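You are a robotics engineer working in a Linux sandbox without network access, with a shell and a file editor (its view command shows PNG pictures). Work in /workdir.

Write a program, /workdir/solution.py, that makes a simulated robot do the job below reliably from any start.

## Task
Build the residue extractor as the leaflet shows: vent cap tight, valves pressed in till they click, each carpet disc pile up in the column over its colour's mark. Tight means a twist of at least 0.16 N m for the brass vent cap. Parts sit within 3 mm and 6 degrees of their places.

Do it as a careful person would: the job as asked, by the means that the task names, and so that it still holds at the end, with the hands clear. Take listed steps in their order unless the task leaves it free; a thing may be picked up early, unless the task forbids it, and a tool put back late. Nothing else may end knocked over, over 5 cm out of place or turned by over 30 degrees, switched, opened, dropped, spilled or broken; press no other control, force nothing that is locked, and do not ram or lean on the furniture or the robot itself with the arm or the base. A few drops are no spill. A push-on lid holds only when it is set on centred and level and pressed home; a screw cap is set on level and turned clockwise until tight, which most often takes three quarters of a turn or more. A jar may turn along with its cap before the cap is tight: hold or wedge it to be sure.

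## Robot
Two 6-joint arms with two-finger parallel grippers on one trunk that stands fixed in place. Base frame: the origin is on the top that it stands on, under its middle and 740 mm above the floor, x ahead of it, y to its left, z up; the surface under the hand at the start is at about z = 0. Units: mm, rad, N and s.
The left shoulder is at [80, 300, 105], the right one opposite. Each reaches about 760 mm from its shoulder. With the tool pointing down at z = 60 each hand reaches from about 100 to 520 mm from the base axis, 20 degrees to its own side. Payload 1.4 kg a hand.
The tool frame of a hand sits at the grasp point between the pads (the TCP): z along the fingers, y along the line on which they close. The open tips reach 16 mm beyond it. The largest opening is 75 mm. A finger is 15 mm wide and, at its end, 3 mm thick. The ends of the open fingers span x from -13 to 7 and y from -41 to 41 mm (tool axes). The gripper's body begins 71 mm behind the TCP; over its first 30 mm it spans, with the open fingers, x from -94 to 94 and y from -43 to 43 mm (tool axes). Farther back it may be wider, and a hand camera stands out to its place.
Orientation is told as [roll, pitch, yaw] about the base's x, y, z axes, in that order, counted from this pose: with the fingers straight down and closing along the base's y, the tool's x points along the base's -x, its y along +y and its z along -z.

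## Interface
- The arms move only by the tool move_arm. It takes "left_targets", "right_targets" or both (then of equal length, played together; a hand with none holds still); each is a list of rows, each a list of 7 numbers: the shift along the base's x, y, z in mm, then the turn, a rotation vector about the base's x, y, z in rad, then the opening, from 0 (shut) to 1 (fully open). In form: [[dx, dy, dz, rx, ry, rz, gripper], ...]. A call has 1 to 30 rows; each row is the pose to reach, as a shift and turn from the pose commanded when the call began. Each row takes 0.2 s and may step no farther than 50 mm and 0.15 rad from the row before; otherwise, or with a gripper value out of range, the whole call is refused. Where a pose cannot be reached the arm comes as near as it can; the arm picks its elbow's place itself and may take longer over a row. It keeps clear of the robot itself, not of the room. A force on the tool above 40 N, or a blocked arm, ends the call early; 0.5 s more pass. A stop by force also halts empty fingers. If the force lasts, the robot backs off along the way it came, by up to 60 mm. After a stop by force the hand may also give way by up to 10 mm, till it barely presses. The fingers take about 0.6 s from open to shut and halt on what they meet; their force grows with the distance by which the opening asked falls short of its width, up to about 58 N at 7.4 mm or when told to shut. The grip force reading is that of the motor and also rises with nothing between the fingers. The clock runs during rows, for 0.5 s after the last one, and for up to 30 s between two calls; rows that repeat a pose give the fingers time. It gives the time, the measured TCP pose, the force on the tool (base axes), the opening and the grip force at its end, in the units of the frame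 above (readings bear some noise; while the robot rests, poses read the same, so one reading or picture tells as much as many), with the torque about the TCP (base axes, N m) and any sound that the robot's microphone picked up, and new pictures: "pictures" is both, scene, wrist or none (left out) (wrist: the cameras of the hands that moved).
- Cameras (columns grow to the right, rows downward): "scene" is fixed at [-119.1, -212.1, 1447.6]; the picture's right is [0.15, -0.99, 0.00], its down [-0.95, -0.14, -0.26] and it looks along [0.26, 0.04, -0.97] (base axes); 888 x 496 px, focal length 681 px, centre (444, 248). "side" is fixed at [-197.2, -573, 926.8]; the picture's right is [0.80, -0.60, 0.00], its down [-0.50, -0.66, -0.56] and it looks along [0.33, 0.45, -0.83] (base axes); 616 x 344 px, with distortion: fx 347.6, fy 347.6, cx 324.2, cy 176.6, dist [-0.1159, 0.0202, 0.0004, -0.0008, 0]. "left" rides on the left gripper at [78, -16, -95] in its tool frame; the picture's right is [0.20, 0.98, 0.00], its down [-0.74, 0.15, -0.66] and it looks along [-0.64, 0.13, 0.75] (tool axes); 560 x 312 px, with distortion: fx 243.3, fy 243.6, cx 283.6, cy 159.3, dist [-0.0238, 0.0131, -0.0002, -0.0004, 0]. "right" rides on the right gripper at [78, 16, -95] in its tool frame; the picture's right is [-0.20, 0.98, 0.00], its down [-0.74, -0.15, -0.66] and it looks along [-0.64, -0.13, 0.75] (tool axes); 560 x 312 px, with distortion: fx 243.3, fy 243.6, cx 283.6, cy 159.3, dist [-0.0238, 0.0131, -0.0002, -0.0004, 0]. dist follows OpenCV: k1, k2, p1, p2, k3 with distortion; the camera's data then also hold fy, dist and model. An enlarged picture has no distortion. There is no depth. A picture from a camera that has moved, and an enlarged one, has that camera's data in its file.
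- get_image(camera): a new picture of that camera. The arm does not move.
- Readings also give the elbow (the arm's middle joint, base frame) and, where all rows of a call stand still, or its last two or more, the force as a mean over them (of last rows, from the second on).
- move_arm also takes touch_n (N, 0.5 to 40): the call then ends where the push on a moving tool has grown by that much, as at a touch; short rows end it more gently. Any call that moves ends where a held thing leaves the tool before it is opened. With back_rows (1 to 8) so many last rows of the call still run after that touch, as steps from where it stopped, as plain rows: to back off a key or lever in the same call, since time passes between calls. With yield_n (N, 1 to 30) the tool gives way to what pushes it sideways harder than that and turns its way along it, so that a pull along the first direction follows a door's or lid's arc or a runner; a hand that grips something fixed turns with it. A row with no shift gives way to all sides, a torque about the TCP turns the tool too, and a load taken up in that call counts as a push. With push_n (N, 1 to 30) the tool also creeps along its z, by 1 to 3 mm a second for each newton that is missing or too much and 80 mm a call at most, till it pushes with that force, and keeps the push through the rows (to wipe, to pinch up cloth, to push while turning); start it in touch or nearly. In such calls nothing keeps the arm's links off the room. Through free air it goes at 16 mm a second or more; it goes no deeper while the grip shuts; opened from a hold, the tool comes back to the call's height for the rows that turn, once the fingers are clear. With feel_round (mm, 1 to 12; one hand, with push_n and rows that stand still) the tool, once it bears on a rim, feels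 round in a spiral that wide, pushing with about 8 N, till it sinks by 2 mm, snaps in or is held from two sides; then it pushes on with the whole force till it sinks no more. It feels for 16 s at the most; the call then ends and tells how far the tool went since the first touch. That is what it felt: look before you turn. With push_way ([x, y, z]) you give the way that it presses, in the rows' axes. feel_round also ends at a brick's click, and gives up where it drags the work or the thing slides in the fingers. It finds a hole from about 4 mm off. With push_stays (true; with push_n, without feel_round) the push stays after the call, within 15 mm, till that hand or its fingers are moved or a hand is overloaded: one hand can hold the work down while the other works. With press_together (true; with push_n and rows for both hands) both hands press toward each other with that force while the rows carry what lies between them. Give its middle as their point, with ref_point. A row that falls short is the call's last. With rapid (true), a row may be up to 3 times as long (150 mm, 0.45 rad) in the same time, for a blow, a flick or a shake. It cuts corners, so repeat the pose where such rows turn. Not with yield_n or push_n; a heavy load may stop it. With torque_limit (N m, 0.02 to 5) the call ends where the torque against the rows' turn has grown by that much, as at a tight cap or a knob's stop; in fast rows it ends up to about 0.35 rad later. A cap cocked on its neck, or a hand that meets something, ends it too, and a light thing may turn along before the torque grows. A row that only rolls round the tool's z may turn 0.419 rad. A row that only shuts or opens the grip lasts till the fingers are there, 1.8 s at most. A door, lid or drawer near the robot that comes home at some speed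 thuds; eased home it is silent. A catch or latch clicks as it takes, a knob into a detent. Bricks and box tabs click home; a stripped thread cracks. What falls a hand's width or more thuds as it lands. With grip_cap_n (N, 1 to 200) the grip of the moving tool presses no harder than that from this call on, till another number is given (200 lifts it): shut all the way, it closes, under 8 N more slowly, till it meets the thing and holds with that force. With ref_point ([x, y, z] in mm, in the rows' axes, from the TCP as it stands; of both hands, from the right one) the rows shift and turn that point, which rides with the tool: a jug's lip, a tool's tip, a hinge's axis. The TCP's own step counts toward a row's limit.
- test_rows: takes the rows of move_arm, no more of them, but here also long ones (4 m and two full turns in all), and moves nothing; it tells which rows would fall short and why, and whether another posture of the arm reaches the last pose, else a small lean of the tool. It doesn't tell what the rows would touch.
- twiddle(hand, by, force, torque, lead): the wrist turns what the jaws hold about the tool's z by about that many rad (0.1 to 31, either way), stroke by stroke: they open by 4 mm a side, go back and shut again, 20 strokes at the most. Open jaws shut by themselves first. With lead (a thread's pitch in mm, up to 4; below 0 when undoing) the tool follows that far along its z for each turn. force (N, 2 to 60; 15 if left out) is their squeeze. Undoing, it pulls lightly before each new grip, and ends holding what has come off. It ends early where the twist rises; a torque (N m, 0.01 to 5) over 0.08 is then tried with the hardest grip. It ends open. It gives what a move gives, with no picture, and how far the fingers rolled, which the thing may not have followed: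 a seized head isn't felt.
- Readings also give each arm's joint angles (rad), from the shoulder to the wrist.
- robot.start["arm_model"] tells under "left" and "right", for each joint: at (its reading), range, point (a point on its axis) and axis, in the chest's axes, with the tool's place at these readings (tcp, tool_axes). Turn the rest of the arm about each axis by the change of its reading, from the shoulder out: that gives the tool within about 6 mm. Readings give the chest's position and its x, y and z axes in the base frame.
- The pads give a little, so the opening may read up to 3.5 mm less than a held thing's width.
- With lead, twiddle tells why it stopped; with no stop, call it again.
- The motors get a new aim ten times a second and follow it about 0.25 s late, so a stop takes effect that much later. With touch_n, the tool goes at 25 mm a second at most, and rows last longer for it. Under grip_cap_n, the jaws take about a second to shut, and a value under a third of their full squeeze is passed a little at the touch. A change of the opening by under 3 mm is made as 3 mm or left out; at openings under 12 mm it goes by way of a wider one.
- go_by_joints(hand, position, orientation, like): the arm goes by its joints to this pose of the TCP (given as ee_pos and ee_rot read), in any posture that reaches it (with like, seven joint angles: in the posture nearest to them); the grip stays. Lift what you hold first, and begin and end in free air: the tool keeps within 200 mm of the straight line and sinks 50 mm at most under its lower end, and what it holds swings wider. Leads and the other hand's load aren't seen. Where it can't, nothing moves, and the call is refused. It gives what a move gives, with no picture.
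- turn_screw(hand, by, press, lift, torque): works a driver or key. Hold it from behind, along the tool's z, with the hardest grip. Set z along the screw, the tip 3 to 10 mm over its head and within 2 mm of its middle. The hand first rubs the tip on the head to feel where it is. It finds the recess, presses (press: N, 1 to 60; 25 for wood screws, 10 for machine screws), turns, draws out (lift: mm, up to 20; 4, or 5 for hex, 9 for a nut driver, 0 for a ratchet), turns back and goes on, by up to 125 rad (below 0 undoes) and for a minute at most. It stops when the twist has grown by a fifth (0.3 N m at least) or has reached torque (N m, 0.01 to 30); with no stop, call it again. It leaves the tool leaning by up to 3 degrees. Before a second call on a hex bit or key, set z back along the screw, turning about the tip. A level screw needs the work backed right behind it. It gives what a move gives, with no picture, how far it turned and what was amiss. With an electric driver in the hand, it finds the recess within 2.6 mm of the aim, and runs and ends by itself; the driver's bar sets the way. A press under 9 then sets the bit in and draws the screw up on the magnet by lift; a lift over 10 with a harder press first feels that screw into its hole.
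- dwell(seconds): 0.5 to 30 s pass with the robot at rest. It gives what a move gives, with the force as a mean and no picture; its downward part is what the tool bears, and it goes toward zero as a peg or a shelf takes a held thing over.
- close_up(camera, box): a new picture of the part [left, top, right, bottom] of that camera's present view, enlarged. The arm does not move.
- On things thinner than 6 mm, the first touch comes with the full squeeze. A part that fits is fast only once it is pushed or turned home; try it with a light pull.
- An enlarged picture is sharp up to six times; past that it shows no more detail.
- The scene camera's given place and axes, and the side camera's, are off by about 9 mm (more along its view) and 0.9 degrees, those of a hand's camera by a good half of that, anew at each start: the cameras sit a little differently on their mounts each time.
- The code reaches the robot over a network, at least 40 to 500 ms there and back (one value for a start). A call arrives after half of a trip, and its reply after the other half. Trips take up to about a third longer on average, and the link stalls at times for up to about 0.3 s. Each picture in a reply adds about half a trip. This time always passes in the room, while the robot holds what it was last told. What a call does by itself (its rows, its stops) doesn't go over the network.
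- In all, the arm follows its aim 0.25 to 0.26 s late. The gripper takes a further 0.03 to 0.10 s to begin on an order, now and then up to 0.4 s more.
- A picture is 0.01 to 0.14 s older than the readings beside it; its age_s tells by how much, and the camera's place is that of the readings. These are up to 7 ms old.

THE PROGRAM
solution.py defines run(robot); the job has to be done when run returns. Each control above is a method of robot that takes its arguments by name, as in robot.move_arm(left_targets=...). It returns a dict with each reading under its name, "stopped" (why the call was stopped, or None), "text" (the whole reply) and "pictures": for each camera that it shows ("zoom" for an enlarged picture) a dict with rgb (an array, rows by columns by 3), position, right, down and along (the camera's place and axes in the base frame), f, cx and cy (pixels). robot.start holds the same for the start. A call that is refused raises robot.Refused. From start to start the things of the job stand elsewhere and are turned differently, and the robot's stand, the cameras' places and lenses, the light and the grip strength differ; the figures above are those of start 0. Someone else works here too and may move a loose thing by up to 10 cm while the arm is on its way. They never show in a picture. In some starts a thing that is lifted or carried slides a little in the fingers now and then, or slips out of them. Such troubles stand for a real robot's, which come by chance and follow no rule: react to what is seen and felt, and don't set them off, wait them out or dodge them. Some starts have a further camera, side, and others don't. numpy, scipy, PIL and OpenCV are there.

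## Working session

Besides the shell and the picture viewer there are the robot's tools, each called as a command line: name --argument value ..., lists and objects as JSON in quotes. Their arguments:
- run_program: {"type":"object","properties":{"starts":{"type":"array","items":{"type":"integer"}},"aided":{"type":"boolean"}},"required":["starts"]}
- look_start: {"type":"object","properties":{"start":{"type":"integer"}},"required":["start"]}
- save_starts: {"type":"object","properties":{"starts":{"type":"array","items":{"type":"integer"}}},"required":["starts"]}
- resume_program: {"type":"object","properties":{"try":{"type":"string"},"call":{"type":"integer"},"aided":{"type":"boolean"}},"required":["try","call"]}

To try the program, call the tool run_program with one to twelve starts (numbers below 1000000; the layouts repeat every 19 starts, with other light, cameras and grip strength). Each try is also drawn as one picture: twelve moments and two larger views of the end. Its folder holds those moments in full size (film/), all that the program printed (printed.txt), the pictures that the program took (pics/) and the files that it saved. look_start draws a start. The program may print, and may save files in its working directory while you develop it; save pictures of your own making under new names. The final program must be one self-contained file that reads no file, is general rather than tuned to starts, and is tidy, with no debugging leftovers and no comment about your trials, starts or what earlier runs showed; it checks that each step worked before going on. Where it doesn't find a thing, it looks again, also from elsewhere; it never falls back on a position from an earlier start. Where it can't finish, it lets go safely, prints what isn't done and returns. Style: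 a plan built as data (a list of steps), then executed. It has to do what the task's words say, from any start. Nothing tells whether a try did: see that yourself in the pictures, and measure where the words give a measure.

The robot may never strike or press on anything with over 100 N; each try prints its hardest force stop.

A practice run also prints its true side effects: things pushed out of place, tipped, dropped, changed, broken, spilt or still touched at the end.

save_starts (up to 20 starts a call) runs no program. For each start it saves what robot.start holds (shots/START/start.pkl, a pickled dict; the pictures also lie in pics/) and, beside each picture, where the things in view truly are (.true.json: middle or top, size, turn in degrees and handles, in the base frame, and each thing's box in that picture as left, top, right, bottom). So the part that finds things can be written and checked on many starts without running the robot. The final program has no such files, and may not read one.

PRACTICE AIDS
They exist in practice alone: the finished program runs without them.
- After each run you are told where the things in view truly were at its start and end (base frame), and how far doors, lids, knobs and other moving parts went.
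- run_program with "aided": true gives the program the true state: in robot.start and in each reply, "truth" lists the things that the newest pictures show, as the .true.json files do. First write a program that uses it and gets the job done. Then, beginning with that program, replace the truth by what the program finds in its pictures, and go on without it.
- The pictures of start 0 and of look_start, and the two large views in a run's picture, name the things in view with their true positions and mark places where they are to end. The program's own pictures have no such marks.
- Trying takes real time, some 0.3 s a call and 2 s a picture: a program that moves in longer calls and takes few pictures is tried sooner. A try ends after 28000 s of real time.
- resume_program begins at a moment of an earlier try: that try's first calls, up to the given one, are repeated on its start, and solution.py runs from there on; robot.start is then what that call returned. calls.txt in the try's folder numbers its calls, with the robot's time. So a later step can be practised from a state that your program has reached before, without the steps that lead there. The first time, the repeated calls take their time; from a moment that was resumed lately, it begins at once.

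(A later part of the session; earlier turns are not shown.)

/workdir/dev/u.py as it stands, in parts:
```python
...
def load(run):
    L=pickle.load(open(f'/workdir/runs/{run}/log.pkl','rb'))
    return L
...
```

```bash
cd /workdir; cat src/p5_body.py src/p7_hand.py
```

```text
# ------------------------------------------------------- the robot's own body

FULL_OPENING = 75.0
FINGER_TIP, FINGER_FRONT = 15.5, 7.0


def finger_back(z):
    return np.interp(z, (-60, -50, -40, -20, 0, FINGER_TIP), (-96, -90, -66, -42, -20, -6))


def finger_thickness(z):
    return np.interp(z, (-60, -42, -12, FINGER_TIP), (27, 20, 7.7, 2.8))


@lru_cache(maxsize=64)
def finger_shape(opening):
    """The fingers as the hand's own camera sees them, in the tool frame."""
    tip, outer, knee = (5.8, 0.1, 14.3), (6.5, 2.8, 14.9), (6.6, 7.7, -13.4)
    heel, waist = (-6.4, 0.1, 14), [(6.6, 1.4, -13.4), (-29.2, 0.7, -13.4), (-29.2, 5, -13.4)]
    root = list(itertools.product((7, -70), (3, 28), (-62,)))
    shape = Shape().box((-98, 12), (-43, 43), (-86, -61))
    for sign in (-1, 1):
        def placed(*corners):
            return (np.array(corners) + [0, opening / 2, 0]) * [1, sign, 1]
        shape.line(*placed((6.9, 19.7, -43), knee, outer, tip, heel, (-36.3, 0.8, -22)))
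        shape.bulk(placed(tip, outer, knee, heel, (-6.4, 2.8, 14), *waist))
        shape.bulk(placed(knee, *waist, *root))
    return shape


@lru_cache(maxsize=64)
def finger_balls(opening):
    balls = []
    for z in (14, 11, 7.5, 3.5, -1, -6, -12, -19, -28, -38, -50):
        radius = finger_thickness(z) / 2
        back, front = finger_back(z) + radius, FINGER_FRONT - radius
        for x in (back, *spaced([back], [front], 2 * radius + 1)[:, 0]):
            balls += [(x, sign * (opening / 2 + radius), z, radius) for sign in (-1, 1)]
    return np.array(balls)


@lru_cache(maxsize=2)
def palm_balls(side):
    rail = [(x, y, -73, 16) for x in (-85, -64, -43, -22, -1) for y in (-31, -10, 10, 31)]
    motor = [(-44, 0, -105, 34), (-44, 0, -135, 34), (-86, 0, -98, 18), (-44, 0, -166, 40)]
    stalk = [(x, -side * x / 5, -121, 14) for x in (-5, 15, 35, 55)]
    return np.array(rail + motor + stalk + [(84, -17 * side, -108, 22)], float)


def link_balls(frames):
    """Balls along the upper arm (first five) and the forearm."""
    upper = [(0, 0, z, 42) for z in np.linspace(50, 264, 5)]
    fore = [(-60, 0, z, 38) for z in np.linspace(30, 245, 6)]
    return np.vstack([carry_balls(frames[1], np.array(upper)), carry_balls(frames[2], np.array(fore))])


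def arm_balls(side, joints, opening):
    frames = joint_frames(side, joints)
    hand = np.vstack([palm_balls(side), finger_balls(round(opening))[-24:]])
    return np.vstack([link_balls(frames), carry_balls(frames[-1], hand)])


def ball_gap(one, other):
    apart = norm(one[:, None, :3] - other[:, :3], axis=2)
    return float((apart - one[:, 3:] - other[:, 3]).min())


def ball_solids(balls):
    """Solids that enclose the balls."""
    planes = np.repeat(Shape().box((-1, 1), (-1, 1), (-1, 1)).solids.planes, len(balls), axis=0)
    planes[..., 3] = -np.einsum("nfi,ni->nf", planes[..., :3], balls[:, :3]) - balls[:, 3:]
    return Solids(planes, balls * [1, 1, 1, 1.25], np.ones(len(balls), bool))


def stand_shape():
    """The camera post and the feet of the arms."""
    shape = Shape().turned((47, 0), (47, 22), (30, 22), (30, 900))
    for side in SIDES.values():
        x, y, _ = arm_root(side)
        shape.box((x - 37, x + 37), (y - 101, y + 101), (0, 12))
        shape.turned((48, 0), (48, 75), (58, 75), (58, 145), at=(x, y))
    return shape


STAND = stand_shape().solids
# ------------------------------------------------------------ driving an arm

WEIGHTS = {"rack": 0.8, "lid": 1.6, "cap": 0.4}


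class Trouble(Exception):
    """A step that did not go as it should."""


class Hand:
    """One arm with its gripper and camera.

    The joints stick and trail their aim. So the aim leads each joint by its
    friction band while it moves, and returns to the band's middle at rest.
    """

    BAND = np.array([0.009, 0.018, 0.019, 0.02, 0.019, 0.014])
    RESPONSE = np.array([0.38, 0.55, 0.55, 0.33, 0.33, 0.38])
    STIFFNESS = np.array([80.0, 80.0, 80.0, 10.0, 10.0, 10.0]) * 1000

    def __init__(self, cell, name):
        self.cell, self.name, self.side = cell, name, SIDES[name]
        start = cell.robot.start
        self.wrist = Wrist(cell.filter, self.side, self.read_joints(start))
        self.camera = Node(cell.filter, camera_pose(start["pictures"][name]),
                           [4.5] * 3 + [0.005] * 3, self.wrist, (0, 0, 0))
        self.lens = View(start["pictures"][name], self.camera)
        self.leads = np.array([-self.BAND, self.BAND])
        self.aim, self.squeeze = None, None
        self.load, self.load_width = None, 0.0
        self.read(start)
        self.grip = self.opening

    def read_joints(self, reply):
        """Joint angles, from their coarse readings sharpened by the tool's pose."""
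        a, b, _, c, d, e, f = reply[self.name + "_joint angles"]
        joints = np.array([-self.side * a, b, c, d, -self.side * (e - np.pi / 2), -self.side * f])
        axes = Rotation.from_euler("xyz", reply[self.name + "_ee_rot"]).as_matrix() @ FINGERS_DOWN
        told, pose = frame(reply[self.name + "_ee_pos"], axes), tool_pose(self.side, joints)
        weights = np.repeat([0.006, 1.0], 3)
        slopes = joint_twists(self.side, joints, pose[:3, 3]) * weights[:, None]
        miss = twist_between(pose, told, pose[:3, 3]) * weights
        return joints + np.linalg.solve(slopes.T @ slopes + np.eye(6), slopes.T @ miss)

    def read(self, reply):
        self.wrist.read(self.read_joints(reply))
        self.opening = float(reply[self.name + "_opening"])

    @property
    def pose(self):
        return self.wrist.pose

    @property
    def joints(self):
        return self.wrist.angles

    @property
    def sag(self):
        return self.sag_at(self.joints)

    def sag_at(self, joints):
        if not self.load:
            return np.zeros(6)
        return self.bias(joints, UP * WEIGHTS.get(self.load.kind, 0.1), carry(self.load.local, self.load.middle))

    @property
    def rest_aim(self):
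        return self.wrist.joints + self.leads.mean(0) + self.sag

    def take_aim(self):
        """Tells the arm to stay where it is, after which its aim is known."""
        self.aim = self.rest_aim
        pose = tool_pose(self.side, self.aim)
        angles = Rotation.from_matrix(pose[:3, :3] @ FINGERS_DOWN).as_euler("xyz")
        self.cell.call("go_by_joints", hand=self.name, position=pose[:3, 3].tolist(),
                       orientation=angles.tolist())

    def send(self, aims, **options):
        """Runs through the joint aims, a row each, split where a row is too long."""
        if self.aim is None:
            self.take_aim()
        stops, last = [], tool_pose(self.side, self.aim)
        for start, end in zip([self.aim, *aims], aims):
            for count in itertools.count(1):
                part = [start + (end - start) * (i + 1) / count for i in range(count)]
                poses = [tool_pose(self.side, aim) for aim in part]
                steps = np.array([twist_between(a, b, a[:3, 3]) for a, b in zip([last, *poses], poses)])
                if norm(steps[:, :3], axis=1).max() < 48 and norm(steps[:, 3:], axis=1).max() < 0.145:
                    break
            stops, last = stops + list(zip(part, poses)), poses[-1]
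        if self.squeeze:
            options["grip_cap_n"] = self.squeeze
        for first in range(0, len(stops), 30):
            batch, origin = stops[first:first + 30], tool_pose(self.side, self.aim)
            rows = [[*twist_between(origin, pose, origin[:3, 3]).tolist(), min(1.0, self.grip / FULL_OPENING)]
                    for _, pose in batch]
            reply = self.cell.call("move_arm", **{self.name + "_targets": rows}, **options)
            self.aim = batch[-1][0]
            if reply["stopped"]:
                self.aim = self.wrist.joints
                raise Trouble(f"the {self.name} arm was stopped: {reply['stopped']}")
        return reply

    def bias(self, joints, force, point=(0, 0, 0)):
        """The shift of the aim that makes a point in the tool frame push with a force."""
        place = carry(tool_pose(self.side, joints), point)
        return joint_twists(self.side, joints, place)[:3].T @ force / self.STIFFNESS

    def glide(self, path, hold=3, free=True, force=None, point=(0, 0, 0), relax=True):
        """Follows true joint angles and comes to rest at the last of them."""
        path = [self.wrist.reading_for(joints) for joints in path]
        aims, way, last = [], np.zeros(6), self.wrist.joints
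        for joints in path:
            moving = np.abs(joints - last) > 0.0008
            way, last = np.where(moving, np.sign(joints - last), way), np.where(moving, joints, last)
            aims.append(joints + self.leads.mean(0) + way * (self.leads[1] - self.leads[0]) / 2)
        aims += [aims[-1]] * (hold - 1) + [path[-1] + self.leads.mean(0)] * relax
        if force is not None:
            aims = [aim + self.bias(aim, force, point) for aim in aims]
        reply = self.send([aim + self.sag_at(aim) for aim in aims])
        if free and hold >= 3:
            self.learn(way, 0.45 * np.clip(path[-1] - self.wrist.joints, -0.012, 0.012))
        return reply

    def line(self, target, step=8.0):
        """Joint angles along the straight line to a tool pose."""
        start = self.pose
        twists = spaced(np.zeros(6), twist_between(start, target, start[:3, 3]), [step] * 3 + [step / 120] * 3)
        path = solve_joints(self.side, np.array([nudged(start, twist, start[:3, 3]) for twist in twists]))
        if joint_room(path).min() < 0:
            raise Trouble(f"the {self.name} arm cannot keep to a straight line")
        return path

    def pulse(self, change):
        """A brief tug that moves stuck joints by a small, bounded amount."""
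        way, before = np.sign(change), self.wrist.joints
        tug = np.where(way > 0, self.leads[1], self.leads[0]) + way * 0.003 + change / self.RESPONSE
        self.send([np.where(way != 0, before + self.sag + tug, self.rest_aim), self.rest_aim + change])
        short = (change - (self.wrist.joints - before)) / self.RESPONSE
        self.learn(way, 0.7 * np.clip(short, -0.016, 0.016))

    def learn(self, way, shift):
        """Shifts the edges of the friction bands that the joints just ran on."""
        self.leads += shift * np.array([way < 0, way > 0]) + 0.4 * shift * np.array([way > 0, way < 0])
        middle, half = self.leads.mean(0), (self.leads[1] - self.leads[0]) / 2
        self.leads = np.clip(middle, -0.04, 0.04) + np.outer([-1, 1], np.clip(half, 0.6 * self.BAND, 1.7 * self.BAND))

    def small_step(self, point, twist, scales):
        """The joint change for a small twist about a point. It moves as few joints
        as it can, since each one that comes unstuck lands a little off."""
        slopes = scales @ joint_twists(self.side, self.joints, point)
        wanted, best = scales @ twist, (math.inf, None)
        for used in map(np.array, itertools.product((0, 1), repeat=6)):
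            part = slopes * used
            change = np.linalg.solve(part.T @ part + np.eye(6) * 100, part.T @ wanted)
            cost = np.sum((part @ change - wanted) ** 2) + np.sum((part * (0.0007 + 0.2 * np.abs(change))) ** 2)
            best = min(best, (cost + 100 * change @ change, change), key=lambda item: item[0])
        return best[1]

    def steer(self, miss, scales, tries=7):
        """Nudges the arm till the scaled twist that miss() gives is within one.
        Tells whether it had to move at all."""
        for attempt in range(tries):
            point, twist = miss()
            if np.abs(scales @ twist).max() < 1:
                return attempt > 0
            change = self.small_step(point, twist, scales)
            if np.abs(change).max() > 0.016:
                self.glide([self.joints + change])
            elif change.any():
                self.pulse(change)
        return True

    def set_fingers(self, opening, squeeze=None):
        self.grip, self.squeeze = opening, squeeze or self.squeeze
        if self.aim is None:
            self.take_aim()
        return self.send([self.aim] * 2)
```

```bash
cd /workdir; cat src/p8_planner.py src/p9_cell.py
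```

```text
# ---------------------------------------------------------------- planning

class Space:
    """What one arm has to keep clear of."""

    def __init__(self, cell, hand, without=()):
        self.side = hand.side
        self.solids = Solids.join([STAND] + [thing.solids for thing in cell.things
                                             if thing not in without and thing is not hand.load])
        other = cell.other(hand)
        self.other = arm_balls(other.side, other.joints, other.opening)

    def clearance(self, joints, opening, load=None, limit=25.0, floor=True):
        """Room around the arm, with a load given as balls in the tool frame."""
        frames = joint_frames(self.side, joints)
        fingers = carry_balls(frames[-1], finger_balls(round(opening)))
        palm, links = carry_balls(frames[-1], palm_balls(self.side)), link_balls(frames)
        groups = [fingers, palm, links[4:]] + ([] if load is None else [carry_balls(frames[-1], load)])
        room = min(limit, ball_gap(np.vstack([palm[::3], links[3:]]), self.other) - 25,
                   ball_gap(palm, links[:5]))
        for balls in groups:
            if floor or balls is palm:
                room = min(room, (balls[:, 2] - balls[:, 3]).min())
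            if room > 0:
                room = self.solids.clearance(balls, room)
        return room

    def route(self, start, goal, opening, load=None):
        """Joint waypoints from start to goal, well clear of everything, or None."""
        ends = [(tool_pose(self.side, joints)[:3, 3], self.clearance(joints, opening, load))
                for joints in (start, goal)]

        @lru_cache(maxsize=None)
        def is_clear(a, b, margin):
            for joints in spaced(a, b, (0.03, 0.035, 0.04, 0.06, 0.08, 0.15)):
                place = tool_pose(self.side, joints)[:3, 3]
                need = min(margin, *(room - 2 + 0.15 * norm(place - end) for end, room in ends))
                if joint_room(joints) < 0 or self.clearance(joints, opening, load, margin) < need:
                    return False
            return True

        def raised(joints):
            yield joints
            for lift in (0.12, 0.25, 0.45, 0.7):
                yield joints - np.eye(6)[1] * lift
                yield np.clip(joints + lift * np.array([0, -1.2, 0.5, 0.2, 0, 0]), JOINT_LOW + 0.1, JOINT_HIGH - 0.1)

        routes = [[start, a, b, goal] for a in raised(start) for b in raised(goal)]
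        routes += [[start, a, np.r_[a[0], FOLDED[1:]], np.r_[b[0], FOLDED[1:]], b, goal]
                   for _, a, b, _ in routes]
        routes.sort(key=lambda way: norm(np.diff(way, axis=0) * [1, 1, 1, 0.6, 0.6, 0.4], axis=1).sum())
        for margin in (24.0, 10.0):
            for way in routes:
                legs = [(tuple(a), tuple(b)) for a, b in zip(way, way[1:]) if norm(b - a) > 1e-6]
                if all(is_clear(a, b, margin) for a, b in sorted(legs, key=lambda leg: math.dist(*leg))):
                    return [np.array(b) for _, b in legs]
        return None


FOLDED = np.array([0.0, -0.55, 2.15, 0.9, 0.0, 0.0])


@dataclass(frozen=True)
class Hold:
    """A place on a part where the pads can bear, about an axis along its z."""
    width: float
    span: tuple
    heights: tuple
    leans: range
    depths: tuple = (12.5, 9.0)
    at: tuple = (0, 0)
    turns: tuple = (0,)
    cost: float = 0.0


ALL_ROUND = tuple(range(0, 360, 15))
HOLDS = {
    "cap": [Hold(27.4, (0, 15), (10,), range(-56, 180, 8))],
    "vial": [Hold(22, (0, 56), (50, 45), range(-56, 100, 8))],
    "valve": [Hold(19, (11, 34), (27, 23), range(-96, 140, 8))],
    "column": [Hold(28.8, (54.6, CUP_RIM), (60.5,), range(-96, 140, 8))],
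    "disc": [Hold(19.5, (0, 13), (10, 7), range(-176, 180, 8), (13.5, 11.5))],
    "rack": [Hold(5.6, (30, 61.7), (53,), range(-32, 48, 8), (9.0,), turns=(90,)),
             Hold(26.8, (30, 61.7), (53,), range(-32, 48, 8), (9.0,), cost=0.6)],
    "lid": [Hold(27.6, (13.5, 27.7), (22, 24), range(-32, 48, 8), (12.5, 10.5))],
}


@dataclass
class Grip:
    """The tool's pose in the frame of the part that it holds."""
    pose: np.ndarray
    width: float
    cost: float = 0.0

    @property
    def lean(self):
        return math.atan2(-self.pose[2, 0], -self.pose[2, 2])


def pad_contact(tool, hold):
    """The length of the held axis that lies on the pads, allowing for a miss."""
    heights = np.arange(*hold.span, 0.5)
    x, _, z = carry(inverse(tool), np.c_[np.tile(hold.at, (len(heights), 1)), heights]).T
    return min(0.5 * np.sum((z + dz < FINGER_TIP) & (z + dz > -8) & (x + dx < FINGER_FRONT)
                            & (x + dx > np.maximum(finger_back(z + dz), -13)))
               for dx, dz in ((1.2, 0), (-1.2, 0), (0, 1.2)))


@lru_cache(maxsize=None)
def grips_of(kind):
    grips, solids = [], SHAPES[kind].solids
    for hold in HOLDS[kind]:
        for height, lean, depth, spin in itertools.product(hold.heights, hold.leans, hold.depths, hold.turns):
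            pad = (max(-3, (FINGER_FRONT + finger_back(depth)) / 2), 0, depth)
            tool = (frame((*hold.at, height)) @ turn(2, math.radians(spin)) @ turn(1, -math.radians(lean))
                    @ frame(axes=FINGERS_DOWN) @ inverse(frame(pad)))
            body = np.vstack([finger_balls(round(hold.width + 8)), palm_balls(1), palm_balls(-1)])
            contact = pad_contact(tool, hold)
            if contact >= 3.5 and solids.clearance(carry_balls(tool, body)) > 1:
                grips.append(Grip(tool, hold.width, hold.cost + 0.08 * max(0, 12 - contact)))
    return grips


def symmetries(kind):
    return np.array([turn(2, math.radians(a)) for a in ((0, 180) if kind in ("rack", "lid") else ALL_ROUND)])


def posture_cost(joints):
    room = joint_room(joints)
    cost = (8 * np.maximum(0, 0.3 - room) ** 2 + 0.25 * joints[..., 4] ** 2 + 0.06 * joints[..., 5] ** 2
            + 2 * np.maximum(0, 0.9 - joints[..., 2]) ** 2)
    return np.where(room > 0.08, cost, math.inf)


@dataclass
class Stance:
    """The tool at a part, the offset from which it comes in, and the fingers' opening."""
    cost: float = math.inf
    pose: np.ndarray = None
    offset: np.ndarray = None
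    opening: float = 0.0


class Berth:
    """The ways in which one arm can hold a part at one pose, and come straight off it."""

    def __init__(self, space, kind, pose, grips, rise, gaps, spins=None):
        self.space, self.grips, self.rise, self.gaps = space, grips, rise, gaps
        spins = symmetries(kind) if spins is None else spins
        self.tools = pose @ spins @ np.array([grip.pose for grip in grips])[:, None]
        self.joints = solve_joints(space.side, self.tools)
        above = solve_joints(space.side, shifted(self.tools, UP * rise))
        self.rough = np.maximum(posture_cost(self.joints), posture_cost(above))
        for index, grip in enumerate(grips):
            tips = finger_balls(round(grip.width + 2 * gaps[-1]))[:20]
            for balls, least in ((tips, 0.8), (palm_balls(space.side), 2.0)):
                lowest = (self.tools[index, :, 2, :3] @ balls[:, :3].T - balls[:, 3]).min(1)
                self.rough[index, lowest + self.tools[index, :, 2, 3] < least] = math.inf
        self.rough[np.abs(above - self.joints).max(-1) > 1.0] = math.inf
        self.found = {}

    def stance(self, index):
        if index not in self.found:
            best = Stance()
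            for spin in np.argsort(self.rough[index]):
                if self.rough[index, spin] >= best.cost - 0.15:
                    break
                for rank, gap in enumerate(self.gaps):
                    opening = self.grips[index].width + 2 * gap
                    cost = self.rough[index, spin] + 0.5 * rank + self.crowding(self.tools[index, spin], opening)
                    if cost < best.cost:
                        best = Stance(cost, self.tools[index, spin], UP * self.rise, opening)
                    if best.cost < self.rough[index, spin] + 0.5 * (rank + 1):
                        break
            self.found[index] = best
        return self.found[index]

    def crowding(self, tool, opening):
        room = 9.0
        for height in (0, *spaced([0], [self.rise], 12)[:, 0]):
            joints = solve_joints(self.space.side, shifted(tool, UP * height))
            room = self.space.clearance(joints, opening, limit=room, floor=False)
            if not room > 0.8:
                return math.inf
        return 3.0 * (1 - room / 9) ** 2


def best_carry(source, target, bound=math.inf):
    """The cheapest grip that suits both berths: cost, grip and the two stances."""
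    best = (bound, None, None, None)
    rough = source.rough.min(1) + target.rough.min(1) + [grip.cost for grip in source.grips]
    for index in np.argsort(rough):
        if not rough[index] < best[0] - 0.2:
            break
        grip = source.grips[index]
        cost = grip.cost + target.stance(index).cost
        if cost + source.rough[index].min() < best[0]:
            cost += source.stance(index).cost
            if cost < best[0]:
                best = (cost, grip, source.stance(index), target.stance(index))
    return best
# -------------------------------------------------------------- the work cell

LEAST_SUPPORT = {"vial": 0.35, "base": 0.4}


class Thing(Node):
    """A part or a fixture on the table."""

    def __init__(self, estimator, kind, pose, sigmas, colour=None):
        self.kind, self.shape, self.colour = kind, SHAPES[kind], colour
        super().__init__(estimator, pose, sigmas, None, self.shape.middle)

    @property
    def solids(self):
        return self.shape.solids.moved(self.pose)


class Cell:
    """The robot, its cameras and what is known of the things around it."""

    def __init__(self, robot):
        self.robot, self.filter, self.things = robot, Filter(), []
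        self.hands = [Hand(self, name) for name in SIDES]
        self.lenses = {}
        for name, picture in robot.start["pictures"].items():
            if name not in SIDES:
                camera = Node(self.filter, camera_pose(picture), [7, 7, 10] + [0.012] * 3)
                self.lenses[name] = View(picture, camera)

    def other(self, hand):
        return self.hands[1 - self.hands.index(hand)]

    def call(self, name, **arguments):
        try:
            reply = getattr(self.robot, name)(**arguments)
        except self.robot.Refused as refusal:
            raise Trouble(f"{name} was refused: {refusal}") from None
        for hand in self.hands:
            if hand.name + "_ee_pos" in reply:
                hand.read(reply)
        return reply

    def zoom(self, name, lens, points, margin=0.0, most=5.0):
        """A picture enlarged to hold the points and a margin (mm) around them."""
        pixels = np.clip(lens.project(points)[0], 0, lens.size)
        pad = margin * lens.scale(np.mean(points, 0))
        share = np.clip(((np.ptp(pixels, axis=0) + 2 * pad) / lens.size).max(), 1 / most, 1)
        half = lens.size * share / 2
        middle = np.clip((pixels.min(0) + pixels.max(0)) / 2, half, lens.size - half)
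        box = np.clip(np.r_[middle - half, middle + half], 0, np.tile(lens.size, 2))
        if share > 0.85:
            return View(self.call("get_image", camera=name)["pictures"][name], lens.camera)
        return View(self.call("close_up", camera=name, box=box.tolist())["pictures"]["zoom"], lens.camera)

    def blockers(self, view, thing):
        """The solids that may stand between a camera and a thing."""
        groups = [STAND] + [other.solids.grown(0.3) for other in self.things if other is not thing]
        for hand in self.hands:
            if hand.camera is view.camera:
                opening = round(max(hand.opening, hand.load_width), 1)
                groups.append(finger_shape(opening).solids.moved(hand.pose).grown(0.7))
            else:
                groups.append(ball_solids(arm_balls(hand.side, hand.joints, hand.opening)))
        return Solids.join(groups)

    def fit(self, view, thing, loosen=None):
        pivot = thing.centre
        prior = self.filter.relation(thing, view.camera, pivot)[1]
        return fit_shape(view, thing.shape, thing.pose, prior, self.blockers(view, thing))

    def observe(self, view, thing):
        """Fits a thing in a view; a convincing fit is taken into the filter."""
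        fit = self.fit(view, thing)
        if fit.support < LEAST_SUPPORT.get(thing.kind, 0.45) or fit.count < 25 or fit.surprise > 45:
            return False
        self.filter.absorb(thing, view.camera, thing.shape, fit)
        return True

    def find_fingers(self, hand, view):
        """Corrects the mount of a hand's camera by where it sees the fingers."""
        shape = finger_shape(round(hand.opening, 1))
        prior = self.filter.relation(hand.wrist, hand.camera, carry(hand.pose, shape.middle))[1]
        fit = fit_shape(view, shape, hand.pose, prior, Solids.join([]))
        if fit.support > 0.6:
            self.filter.absorb(hand.wrist, hand.camera, shape, fit)
        return fit.support > 0.6

    def travel(self, hand, goal, opening=None):
        """Takes the arm through free air to the given joint angles."""
        load = hand.load and carry_balls(hand.load.local, hand.load.shape.balls)
        width = hand.opening if hand.load else max(hand.opening, opening or 0)
        way = Space(self, hand).route(hand.joints, goal, width, load)
        if way is None:
            raise Trouble(f"no free path for the {hand.name} arm")
        if opening is not None:
            hand.grip = opening
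        path = [hand.joints]
        for joints in way:
            path += list(spaced(path[-1], joints, 0.11))
            path.insert(-1, joints + 0.25 * (path[-2] - joints))
        hand.glide(path[1:] or [goal])
```

```bash
cd /workdir/dev; cat d0.py e0.py sv.py x11.py build.py sh.py u.py; cat ../solution.py
```

```text
import pickle,cv2,numpy as np,glob,time,json
import S
from S import *
from u import load,sheet
np.set_printoptions(suppress=True,linewidth=200,precision=2)
def pic(p): return {**p,'rgb':cv2.imdecode(p['rgb'],1)[:,:,::-1]} if p['rgb'].ndim!=3 else p
NONE=Solids.join([])
def draw(v,items,scale=1,im=None):
    if im is None: im=cv2.resize(np.ascontiguousarray(v.image[:,:,::-1]),None,fx=scale,fy=scale,interpolation=cv2.INTER_CUBIC)
    for it in items:
        sh,T=it[:2]; col=it[2] if len(it)>2 else (0,0,255); bl=it[3] if len(it)>3 else NONE
        for p in Trace(v,sh,T,bl,4/scale**.5,2000).pixels: cv2.circle(im,tuple(np.round(((p+.5)*scale-.5)*16).astype(int)),7,col,-1,cv2.LINE_AA,4)
    return im
def label(im,s,y=16,col=(0,255,255)):
    cv2.putText(im,s,(4,y),0,.5,(0,0,0),3); cv2.putText(im,s,(4,y),0,.5,col,1); return im
def readpose(r,h): return frame(r[h+'_ee_pos'],Rotation.from_euler('xyz',r[h+'_ee_rot']).as_matrix()@FINGERS_DOWN)
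def truthpose(t):
    n=t['name'].split()[-1]; c=np.array(t['centre']); R=turn(2,np.radians(t['yaw']))
    if n=='valve' or t['tilt']: R=R@turn(1,np.radians(t['tilt']))
    return n,frame(c)@R@frame([0,0,-t['size'][2]/2])

class Tap:
    """dev-only robot proxy: logs calls, and draws every fit"""
    def __init__(s,robot):
        s.r=robot; s.start=robot.start; s.Refused=robot.Refused; s.n=0; s.t=0; s.log=[('start',{},s.pack(robot.start))]; s.truth=robot.start.get('truth')
        global TAP; TAP=s; import os; os.makedirs('dbg',exist_ok=True); s.out=open('out.txt','w',buffering=1); s.k=0
    def pack(s,r):
        r=dict(r); r['pictures']={c:{**p,'rgb':cv2.imencode('.png',p['rgb'][:,:,::-1])[1]} for c,p in r.get('pictures',{}).items()}; return r
    def __getattr__(s,m):
        def f(**k):
            r=getattr(s.r,m)(**k); s.n+=1; s.t=r.get('time_s',s.t); s.log.append((m,k,s.pack(r))); s.last=r
            if r.get('truth'): s.truth=r['truth']
            ex=[l for l in r['text'].split('\n') if not l.startswith(('left','right','time_s','chest'))] if m not in('close_up','get_image') else []
            if r['stopped'] or ex: say('  !',m,r['stopped'],ex)
            return r
        return f
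    def dump(s): pickle.dump(s.log,open('log.pkl','wb'))
TAP=None
def say(*a):
    s=' '.join(f'{x:.2f}' if isinstance(x,float) else str(x) for x in a)
    if TAP: print(f'[{TAP.n} {TAP.t:.0f}s]',s,file=TAP.out)
    else: print(s)
_fit=S.Cell.fit
def fit(self,view,thing,*a,**k):
    f=_fit(self,view,thing,*a,**k)
    if not hasattr(view,'dbg'): view.dbg=None; view.lab=0; view.n=TAP.n if TAP else 0
    if f.count and TAP:
        view.dbg=draw(view,[(thing.shape,f.pose,(0,0,255) if f.support>.45 else (255,0,0),self.blockers(view,thing))],1.3,view.dbg); view.lab+=1
        label(view.dbg,f'{view.n} {thing.kind} {f.support:.2f} s{f.surprise:.0f}',16*view.lab); cv2.imwrite(f'dbg/{view.n:04d}.jpg',view.dbg)
    if f.count: say('    fit',thing.kind,f'sup {f.support:.2f} n {f.count} sur {f.surprise:.0f} f {view.focal:.0f}',(f.twist*[1,1,1,57.3,57.3,57.3]).round(1))
    return f
S.Cell.fit=fit
from d0 import *
import d0
def setup(robot):
    tap=Tap(robot); c=Cell(tap)
    def add(k,p,s): t=Thing(c.filter,k,p,s); c.things.append(t); return t
    c.add=add
    add('base',frame([289.8,-109.8,0])@turn(2,-np.pi/2),[1,1,.1,.001,.001,.01]); add('cap',frame([468,124.6,0]),[3,3,.2,.005,.005,.1]); add('plate',frame([319,157.6,0]),[2,2,.1,.001,.001,.02])
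    for t in json.load(open(glob.glob('/workdir/shots/0/pics/*scene.true.json')[0]))['things']:
        th=add(*truthpose(t),[1,1,.3,.005,.005,.02] if t['tilt']!=27 else [2,2,2,.3,.3,.3]); th.colour=t['name'].split()[0]
    return tap,c
def of(c,k): return [t for t in c.things if t.kind==k]
def look(c,h,things,pts=None,margin=8):
    if pts is None: pts=np.vstack([carry(t.pose,t.shape.balls[:,:3]) for t in things if t.shape.radius<50] or [carry(things[0].pose,things[0].shape.balls[:,:3])])
    v=c.zoom(h.name,h.lens,pts,margin)
    return [c.observe(v,t) for t in things]
def aimed(h,p,pitch,spin=0):
    az=math.atan2(p[1]-300*h.side,p[0]-60); return frame(p)@turn(2,az)@turn(1,-math.radians(pitch))@turn(2,math.radians(spin))@frame(axes=FINGERS_DOWN)
def calib(c):
    for h in c.hands:
        c.find_fingers(h,h.lens)
        s=h.side
        for p,pitch,spin in (([400,-110+s*150,170],35,0),([330,-110+s*120,150],25,-40*s),([420,-110+s*200,150],35,40*s)):
            c.travel(h,solve_joints(s,aimed(h,np.array(p),pitch,spin)))
            v=c.zoom(h.name,h.lens,np.array([[0,0,0.]]),1e4); c.find_fingers(h,v)
            for t in c.things[:5]:
                if t.shape.radius>50: c.observe(v,t)
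        c.find_fingers(h,c.zoom(h.name,h.lens,carry(h.pose,[[0,45,15],[0,-45,15],[0,0,-20]])))
        park(c,h)
def park(c,h): c.travel(h,np.r_[h.side*.6,FOLDED[1:]])
_p=S.Hand.pulse
def pulse(h,ch):
    q=h.wrist.joints; _p(h,ch); say('      pulse',(ch*1000).round(1),((h.wrist.joints-q)*1000).round(1))
S.Hand.pulse=pulse
def miss(t,goal,round_=True):
    p=t.pose; tip=p[:3,3]
    if round_: return tip,np.r_[goal[:3,3]-tip,rotation_vector(swing(p[:3,2],goal[:3,2]))]
    return tip,twist_between(p,goal,tip)
def level(t):
    p=t.pose
    if t.kind not in('rack','lid') and abs(p[2,2])<.97: p=p@turn(2,math.atan2(p[2,1],p[2,0]))
    return p
def plan(c,t,goal,rise,hands=None,wo=()):
    best=(math.inf,)
    for h in hands or c.hands:
        sp=Space(c,h,[t]); sp.other=arm_balls(-h.side,np.r_[-h.side*.6,FOLDED[1:]],75); g=grips_of(t.kind)
        if t.kind=='cap' and goal[2,3]>50: g=[x for x in g if abs(x.lean)<.01]
        r=best_carry(Berth(sp,t.kind,level(t),g,40,(8,4)),Berth(sp,t.kind,goal,g,rise,(5,2.5)))
        if r[1]: say('plan',h.name,r[0],'lean',math.degrees(r[1].lean),r[1].pose[:3,3].round(1))
        if r[0]<best[0]: best=(r[0],h,*r[1:])
    return best[1:]
def pick(c,h,t,grip,st,squeeze=20,lift=True):
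    c.travel(h,solve_joints(h.side,shifted(st.pose,st.offset)),st.opening); p0=t.pose
    def target():
        if t.kind in('rack','lid'): return t.pose@inverse(p0)@st.pose
        return nudged(st.pose,np.r_[t.centre-carry(p0,t.middle),rotation_vector(swing(p0[:3,2],t.pose[:3,2]))],carry(p0,t.middle))
    look(c,h,[t]); h.glide(h.line(target())); look(c,h,[t],carry(h.pose,[[0,20,25],[0,-20,25],[0,0,-5]]) if t.shape.radius>50 else None)
    e=twist_between(h.pose,target(),h.pose[:3,3]); say('at grasp',e[:3])
    h.steer(lambda:(h.pose[:3,3],twist_between(h.pose,target(),h.pose[:3,3])),np.diag([1,1,1,25,25,25.]))
    r=h.set_fingers(0,squeeze); say('closed',h.opening,r[h.name+'_finger_force'],'local',(inverse(h.pose)@t.pose)[:3,3]-inverse(grip.pose)[:3,3])
    h.load,h.load_width=t,grip.width; t.put(t.pose,[1.2,1.5,1.2,.03,.05,.03],h.wrist)
    if lift: h.glide(h.line(shifted(h.pose,st.offset)),hold=1); say("lifted",h.opening)
def release(c,h,t,opening,parent,offset=UP*35):
    h.set_fingers(opening); h.load,h.load_width=None,0; t.put(t.pose,[1.5,1.5,4,.04,.04,.02],parent)
    h.glide(h.line(shifted(h.pose,offset)),hold=2)
def truth(tap,k):
    for t in tap.truth or []:
        if k in t['name']: say('   truth',t['name'],t['centre'],t['yaw'],t['tilt'])
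def checkpoint(c,name):
    r=c.robot; c.robot=None; a=c.__dict__.pop('add',None); pickle.dump(c,open(f'cp_{name}.pkl','wb')); c.robot=r; say('CHECKPOINT',name,r.n)
def resume(robot,run,name):
    tap=Tap(robot); c=pickle.load(open(f'/workdir/runs/{run}/cp_{name}.pkl','rb')); c.robot=tap; return tap,c
def rd(c,h):
    r=[x for m,k,x in c.robot.log if h.name+'_force' in x][-1]; return np.array(r[h.name+'_force']),np.array(r[h.name+'_moment'])
def seatpose(t,par,local):
    g=par.pose@local
    if t.kind in('rack','lid') and g[:3,0]@t.pose[:3,0]<0: g=g@turn(2,np.pi)
    return g
def servo(c,h,t,par,local,marks,height=3,first=14):
    """local: pose of the part at the entry, in the parent's frame"""
    rnd=t.kind not in('rack','lid')
    def pts(): return np.vstack([carry(t.pose,t.shape.balls[:,:3]),carry(par.pose@local,[[0,0,-15],[15,15,0],[-15,-15,0]])])
    if first:
        look(c,h,marks+[t],margin=1e4)
        if rnd: look(c,h,[t]+marks[-1:],pts(),3)
        tip,e=miss(t,shifted(seatpose(t,par,local),UP*height),rnd); say('hover miss',e[:3],np.degrees(e[3:]),'local',t.local[:3,3],np.degrees(rotation_vector(t.local[:3,:3])))
        h.glide(h.line(nudged(h.pose,e,tip)))
    def ms():
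        g=seatpose(t,par,local); v=joint_twists(h.side,h.joints,t.pose[:3,3])[:3,1]; return miss(t,shifted(g,v/v[2]*height),rnd)
    v=joint_twists(h.side,h.joints,t.pose[:3,3])[:3,1]; M=np.eye(6); M[:2,2]=-v[:2]/v[2]
    W=np.diag(1/np.array((.35,.35,1.3,.03,.03,.1) if rnd else (.35,.35,1.3,.02,.012,.004)))@M
    for i in range(5):
        look(c,h,marks+[t],pts(),14); tip,e=ms(); say('miss',(M@e)[:3],np.degrees(e[3:]))
        if np.abs(W@e).max()<1.4: break
        h.steer(ms,W)
def down(c,h,t,par,local,depth,rnd=True,marks=()):
    v=joint_twists(h.side,h.joints,t.pose[:3,3])[:3,1]; z=t.pose[2,3]-seatpose(t,par,local)[2,3]; dq=np.eye(6)[1]*(z+min(depth,5))/-v[2]
    h.glide(spaced(h.joints,h.joints+dq,.008),free=False)
    say('entered',(t.pose[:3,3]-seatpose(t,par,local)[:3,3]),*rd(c,h),(dq*1000).round())
    look(c,h,list(marks)+[t],margin=16); say('   seen',(t.pose[:3,3]-seatpose(t,par,local)[:3,3]))
    if depth>5:
        tip,e=miss(t,shifted(seatpose(t,par,local),-UP*depth),rnd); h.glide(h.line(nudged(h.pose,e,tip),5),free=False)
        say('down',(t.pose[:3,3]-seatpose(t,par,local)[:3,3]),*rd(c,h))
def bring(c,t,par,local,depth,marks,hands=None,rise=14,squeeze=20):
    say('=====',t.kind,t.centre); h,g,s0,s1=plan(c,t,shifted(par.pose@local,-UP*depth),depth+rise,hands)
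    if norm(c.other(h).joints[1:]-FOLDED[1:])>.2: park(c,c.other(h))
    pick(c,h,t,g,s0,squeeze); c.travel(h,solve_joints(h.side,shifted(s1.pose,s1.offset)))
    servo(c,h,t,par,local,marks); return h,s1
def put(c,t,par,local,depth,marks,over=2,hands=None,squeeze=20):
    h,s1=bring(c,t,par,local,depth,marks,hands,squeeze=squeeze); down(c,h,t,par,local,depth+over,t.shape.radius<50,marks)
    release(c,h,t,s1.opening,par,UP*min(35,depth+14)); look(c,h,marks+[t],margin=25); say('seated',(inverse(par.pose@local)@t.pose)[:3,3],(inverse(par.pose@local)@t.pose)[:3,2]); truth(c.robot,t.kind)
    h.glide(h.line(shifted(h.pose,UP*15)),hold=1) if t.kind!='disc' and t.kind!='column' else 0
    return h
from d0 import *
def stitch(pictures):
    focal=max(p['f'] for p in pictures)
    corners=np.array([(np.array([[0,0],p['rgb'].shape[1::-1]])-[p['cx'],p['cy']])*focal/p['f'] for p in pictures])
    low=corners[:,0].min(0); size=np.ceil(corners[:,1].max(0)-low).astype(int)
    image=np.full((size[1],size[0],3),128,np.uint8)
    for p,(corner,_) in zip(pictures,corners):
        k=focal/p['f']; off=corner-low+(k-1)/2
        cv2.warpAffine(np.ascontiguousarray(p['rgb'][:,:,:3]),np.array([[k,0,off[0]],[0,k,off[1]]]),tuple(size),image,cv2.INTER_LINEAR,cv2.BORDER_TRANSPARENT)
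    return {**pictures[0],'rgb':image,'f':focal,'cx':-low[0],'cy':-low[1]}
class Fake:
    def __init__(s,start): s.start={**start,'pictures':{k:pic(p) for k,p in start['pictures'].items()}}
def survey_data(n):
    L=load(f'015_start{n}'); groups=[]; cur=[]; singles=[]; last=L[0][2]
    for m,k,r in L[1:]:
        if 'left_ee_pos' in r: last=r
        if m=='close_up': cur.append(pic(r['pictures']['zoom']))
        elif cur: groups.append((stitch(cur),last)); cur=[]
        if m=='get_image': singles.append((k['camera'],pic(r['pictures'][k['camera']]),last))
    return L[0][2],groups,singles
if __name__=='__main__':
    import sys
    for n in range(1,11):
        st,g,s=survey_data(n); print(n,[(p['rgb'].shape,round(p['f'])) for p,_ in g],[x[0] for x in s])
        for i,(p,_) in enumerate(g): cv2.imwrite(f'/workdir/v/m{n}_{i}.png',p['rgb'][:,:,::-1])
import sys,traceback,os; sys.path.insert(0,'/workdir/dev')
from e0 import *
def captest(c,squeeze):
    L,h=c.hands; B=c.things[0]; cap=of(c,'cap')[0]
    goal=frame([388,-135,0]); _,g,s0,s1=plan(c,cap,goal,40,[L]); pick(c,L,cap,g,s0); c.travel(L,solve_joints(L.side,shifted(s1.pose,s1.offset)))
    look(c,L,[B,cap],margin=60); tip,e=miss(cap,shifted(goal,-UP*1)); L.glide(L.line(nudged(L.pose,e,tip)),free=False); release(c,L,cap,s1.opening,None); look(c,L,[cap])
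    loc=frame(STUB); bring(c,cap,B,loc,6,[B],[h],squeeze=squeeze); down(c,h,cap,B,loc,10); grip=inverse(cap.pose)@h.pose; total=0; tight=0
    def at(q6):
        T=cap.pose@grip if not h.load else B.pose@frame([140,0,(inverse(B.pose)@cap.pose)[2,3]])@grip
        T=frame(T[:3,3],T[:3,:3]); piv=carry(B.pose,STUB); T=nudged(T,np.r_[0,0,0,rotation_vector(swing(T[:3,2],-UP))],T[:3,3])
        P=np.array([nudged(T,np.array([0,0,0,0,0,a]),piv) for a in np.arange(0,6.283,.03)]); Q=solve_joints(h.side,P)
        return np.array([Q[np.nanargmin(abs(Q[:,5]-a))] for a in q6])
    for s in range(9):
        while h.joints[5]<1.6 and tight<4:
            q0=h.joints[5]; r=h.glide(at(spaced([q0],[min(1.75,q0+(.45 if total>11 else 3.5))],.13)[:,0]),free=False,force=-UP*3,relax=False,hold=2); total+=h.joints[5]-q0
            lag=(h.aim-h.wrist.joints); say('turn',total,'lag',(lag*1000).round(),*rd(c,h),h.opening)
            tight+=lag[5]>.04
        h.set_fingers(42); h.load,h.load_width=None,0; cap.put(B.pose@frame([140,0,82]),[.3,.3,3,.01,.01,.01],B); look(c,h,[B,cap],margin=20); say('cap',(inverse(B.pose)@cap.pose)[:3,3],(inverse(B.pose)@cap.pose)[:3,2])
        if tight>=4: break
        h.glide(at(spaced([h.joints[5]],[-1.7],.13)[:,0])); say('regrip miss',(inverse(cap.pose@grip)@h.pose)[:3,3],cap.pose[:3,3]-(h.pose@inverse(grip))[:3,3])
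        h.set_fingers(0,squeeze); h.load,h.load_width=cap,27.4; cap.put(cap.pose,[1,1,1,.01,.01,.01],h.wrist)
def press(c,t,lid):
    h=c.hands[1]; top=carry(t.pose,[0,0,34]); pt=np.array([5.5,0,15.5]); T=aimed(h,top,16)@frame(-pt)
    if norm(c.other(h).joints[1:]-FOLDED[1:])>.2: park(c,c.other(h))
    c.travel(h,solve_joints(h.side,shifted(T,UP*20)),8); look(c,h,[lid,t],margin=40)
    T=aimed(h,carry(t.pose,[0,0,34]),16)@frame(-pt); h.glide(h.line(shifted(T,UP*2))); look(c,h,[lid,t],margin=30); say('over',carry(inverse(t.pose)@h.pose,pt),'valve',(inverse(lid.pose)@t.pose)[:3,3])
    q=solve_joints(h.side,shifted(T,-UP*1))
    for F in (4,8,12,16,20,25,30):
        r=h.glide([q],free=False,force=-UP*F,point=pt,relax=False,hold=2); say('press',F,carry(inverse(t.pose)@h.pose,pt),*rd(c,h),((h.aim-h.wrist.joints)*1000).round())
        if 'click' in r['text']: break
    h.glide(h.line(shifted(h.pose,UP*20)),free=False); t.put(t.pose,[1,1,4,.03,.03,.01],lid); look(c,h,[lid,t],margin=30); say('valve',(inverse(lid.pose)@t.pose)[:3,3],(inverse(lid.pose)@t.pose)[:3,2]); truth(c.robot,'valve')
def run(robot):
    tap,c=setup(robot); n=int(os.getcwd().split('start')[-1])//19
    try:
        for p,y in (([156,97,9.5],-82),([254,38,9.5],-170)): c.add('valve',frame(p)@turn(2,np.radians(y))@turn(1,np.pi/2)@frame([0,0,-17]),[3,3,.3,.01,.01,.15])
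        L,R=c.hands; B=c.things[0]; calib(c); checkpoint(c,'calib')
        if n==0: captest(c,15)
        if n==1:
            rack=of(c,'rack')[0]; put(c,rack,B,frame([0,0,TANK_RIM]),TANK_RIM-DECK,[B],squeeze=40); checkpoint(c,'rack')
            for x,t in zip(STATIONS,of(c,'vial')): put(c,t,rack,frame([x,0,RACK_RIM]),14,[B,rack],over=0); checkpoint(c,f'vial{x}')
        if n>=2:
            lid=of(c,'lid')[0]; put(c,lid,B,frame([0,0,TANK_RIM]),8,[B],squeeze=40); checkpoint(c,'lid')
            v=of(c,'valve')[0]; put(c,v,lid,frame([-20,0,PORT_TOP]),9,[B,lid],hands=[c.hands[n%2]]); checkpoint(c,'valve'); press(c,v,lid); checkpoint(c,'pressed')
            k=of(c,'column')[2]; put(c,k,v,frame([0,0,34]),13,[lid,v]); checkpoint(c,'column')
            d=of(c,'disc')[2]; put(c,d,k,frame([0,0,CUP_RIM]),3,[lid,k],over=1,squeeze=10); checkpoint(c,'disc')
    except Exception: say(traceback.format_exc())
    finally: tap.dump()
import glob,sys
def source(upto=99): return '\n\n'.join(open(f).read() for f in sorted(glob.glob('/workdir/src/p*.py')) if int(f.split('/p')[-1].split('_')[0])<=upto)
if __name__=='__main__':
    open('/workdir/dev/S.py','w').write(source())
    if len(sys.argv)>1: open('/workdir/solution.py','w').write(source())
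import sys,cv2,glob
from u import sheet
run=glob.glob(f'/workdir/runs/{sys.argv[1]}*')[0] if '/' not in sys.argv[1] else sys.argv[1]; n=int(sys.argv[2])
sheet([cv2.resize(cv2.imread(f'{run}/dbg/{int(i):04d}.jpg'),(728,406)) for i in sys.argv[3:]],n,'a',w=min(728,1600//n))
import pickle,cv2,numpy as np,glob
def load(run):
    L=pickle.load(open(f'/workdir/runs/{run}/log.pkl','rb'))
    return L
def img(p): return cv2.imdecode(p['rgb'],1) if p['rgb'].ndim!=3 else np.ascontiguousarray(p['rgb'][:,:,::-1])
def sheet(ims,n,name='a',w=None):
    if w: ims=[cv2.resize(i,(w,int(round(w*ims[0].shape[0]/ims[0].shape[1]))),interpolation=cv2.INTER_AREA if w<i.shape[1] else cv2.INTER_CUBIC) for i in ims]
    ims=list(ims)+[np.zeros_like(ims[0])]*(-len(ims)%n)
    cv2.imwrite(f'/workdir/v/{name}.png',np.vstack([np.hstack(ims[i:i+n]) for i in range(0,len(ims),n)]))
import sys,traceback,os; sys.path.insert(0,'/workdir/dev')
from d0 import *
TABLE=np.array([(x,y,0) for x in range(-40,800,20) for y in range(-900,620,20) if min(math.hypot(x-60,y-300*s) for s in (1,-1))<720],float)
def tiles(c,name,lens,points,scale):
    px=lens.project(points)[0]; px=px[lens.inside(px)]
    z=float(np.clip(scale/lens.scale(np.array([300,-100,0.])),1,5)); tile=lens.size/z; n=np.ceil(np.ptp(px,axis=0)/(tile-2)); out=[]
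    for i,j in itertools.product(*[range(int(k)) for k in n]):
        low=np.clip(px.min(0)+(tile-2)*[i,j],0,lens.size-tile)
        if ((px>low)&(px<low+tile)).all(1).any(): c.call('close_up',camera=name,box=np.r_[low,low+tile].tolist())
def run(robot):
    tap=Tap(robot); c=Cell(tap); L,R=c.hands
    try:
        for h in c.hands:
            up=h.joints-np.eye(6)[1]*.25; mid=np.r_[h.joints[0],FOLDED[1:]]; g=np.r_[.9 if h.side>0 else -1.3,FOLDED[1:]]
            h.glide(np.vstack([spaced(h.joints,up,.11),spaced(up,mid,.11),spaced(mid,g,.11)]))
        tiles(c,'scene',c.lenses['scene'],TABLE,1.6)
        for n in c.lenses: c.call('get_image',camera=n)
        for h,a in ((L,-.3),(R,.25)): h.glide(spaced(h.joints,np.r_[a,FOLDED[1:]],.11))
        tiles(c,'scene',c.lenses['scene'],TABLE,1.6)
        for n in c.lenses: c.call('get_image',camera=n)
        for h in c.hands:
            for a in ((-1,-.3,.4) if h.side>0 else (.9,0,-.9)):
                h.glide(spaced(h.joints,np.array([a,-.35,1.55,1.45,0,0]),.11)); c.call('get_image',camera=h.name)
    except Exception: say(traceback.format_exc())
    finally: tap.dump()
```

View /workdir/start0/pics/000_scene.png

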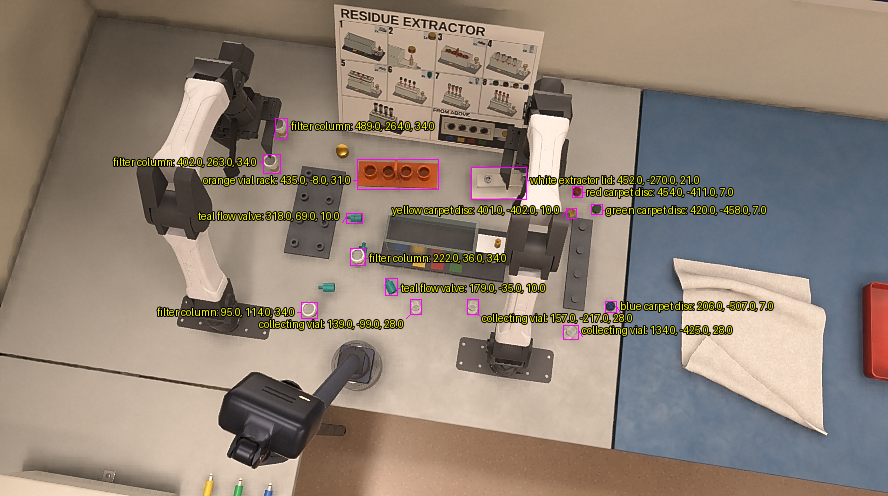

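```bash
cd /workdir; ls v | head -80; ls shots shots/3/pics; python - <<E
import json,glob
d=json.load(open(glob.glob('/workdir/shots/3/pics/*scene.true.json')[0])); print(d.keys())
for t in d['things']: print(t)
E
```

```text
a.png
b.png
m0.png
m1.png
m10_0.png
m10_1.png
m1_0.png
m1_1.png
m2.png
m2_0.png
m2_1.png
m3_0.png
m3_1.png
m4_0.png
m4_1.png
m5_0.png
m5_1.png
m6_0.png
m6_1.png
m7_0.png
m7_1.png
m8_0.png
m8_1.png
m9_0.png
m9_1.png
s0.png
s1.png
s10.png
s11.png
s12.png
s13.png
s14.png
s15.png
s16.png
s17.png
s18.png
s2.png
s3.png
s4.png
s5.png
s6.png
s7.png
s8.png
s9.png
shots:
0
1
10
11
12
13
14
15
16
17
18
2
3
4
5
6
7
8
9

shots/3/pics:
000_left.json
000_left.png
000_left.true.json
000_right.json
000_right.png
000_right.true.json
000_scene.json
000_scene.png
000_scene.true.json
000_side.json
000_side.png
000_side.true.json
dict_keys(['time_s', 'things'])
{'name': 'orange vial rack', 'centre': [378.0, -32.0, 31.0], 'size': [178.0, 60.0, 62.0], 'yaw': -90.0, 'tilt': 0, 'foot_top_z': [0.0, 62.0], 'box': [353, 170, 461, 229]}
{'name': 'white extractor lid', 'centre': [425.0, -286.0, 21.0], 'size': [192.0, 74.0, 41.0], 'yaw': -97.0, 'tilt': 0, 'foot_top_z': [0.0, 41.0], 'box': [497, 171, 617, 234]}
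{'name': 'collecting vial', 'centre': [508.0, -495.0, 28.0], 'size': [22.0, 22.0, 56.0], 'yaw': -108.0, 'tilt': 0, 'foot_top_z': [0.0, 56.0], 'box': [679, 183, 703, 204]}
{'name': 'filter column', 'centre': [230.0, 280.0, 34.0], 'size': [29.0, 29.0, 67.0], 'yaw': -66.0, 'tilt': 0, 'foot_top_z': [0.0, 67.0], 'box': [187, 217, 212, 238]}
{'name': 'blue carpet disc', 'centre': [410.0, -442.0, 7.0], 'size': [21.0, 21.0, 13.0], 'yaw': 85.0, 'tilt': 180, 'foot_top_z': [0.0, 13.0], 'box': [638, 236, 651, 249]}
{'name': 'collecting vial', 'centre': [121.0, -144.0, 28.0], 'size': [22.0, 22.0, 56.0], 'yaw': -136.0, 'tilt': 0, 'foot_top_z': [0.0, 56.0], 'box': [422, 354, 436, 369]}
{'name': 'filter column', 'centre': [450.0, 74.0, 34.0], 'size': [29.0, 29.0, 67.0], 'yaw': -19.0, 'tilt': 0, 'foot_top_z': [0.0, 67.0], 'box': [347, 125, 365, 149]}
{'name': 'yellow carpet disc', 'centre': [161.0, -423.0, 7.0], 'size': [21.0, 21.0, 13.0], 'yaw': 132.0, 'tilt': 0, 'foot_top_z': [0.0, 13.0], 'box': [593, 377, 607, 390]}
{'name': 'collecting vial', 'centre': [503.0, -447.0, 28.0], 'size': [22.0, 22.0, 56.0], 'yaw': 130.0, 'tilt': 0, 'foot_top_z': [0.0, 56.0], 'box': [651, 178, 674, 199]}
{'name': 'filter column', 'centre': [87.0, -2.0, 34.0], 'size': [29.0, 29.0, 67.0], 'yaw': 123.0, 'tilt': 0, 'foot_top_z': [0.0, 67.0], 'box': [326, 349, 346, 368]}
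{'name': 'red carpet disc', 'centre': [147.0, -471.0, 7.0], 'size': [21.0, 21.0, 13.0], 'yaw': -155.0, 'tilt': 0, 'foot_top_z': [0.0, 13.0], 'box': [620, 393, 634, 407]}
{'name': 'collecting vial', 'centre': [444.0, -122.0, 28.0], 'size': [22.0, 22.0, 56.0], 'yaw': 71.0, 'tilt': 0, 'foot_top_z': [0.0, 56.0], 'box': [461, 162, 474, 183]}
{'name': 'filter column', 'centre': [212.0, 118.0, 42.0], 'size': [29.0, 29.0, 67.0], 'yaw': 98.0, 'tilt': 0, 'foot_top_z': [8.0, 75.0], 'box': [277, 252, 298, 272]}
{'name': 'green carpet disc', 'centre': [202.0, -393.0, 7.0], 'size': [21.0, 21.0, 13.0], 'yaw': 66.0, 'tilt': 0, 'foot_top_z': [0.0, 13.0], 'box': [584, 355, 594, 361]}
{'name': 'teal flow valve', 'centre': [308.0, 259.0, 10.0], 'size': [19.0, 19.0, 34.0], 'yaw': 128.0, 'tilt': 90, 'foot_top_z': [0.0, 19.0], 'box': [223, 188, 244, 203]}
{'name': 'teal flow valve', 'centre': [134.0, 201.0, 10.0], 'size': [19.0, 19.0, 34.0], 'yaw': -168.0, 'tilt': 90, 'foot_top_z': [0.0, 19.0], 'box': [226, 289, 240, 310]}
```

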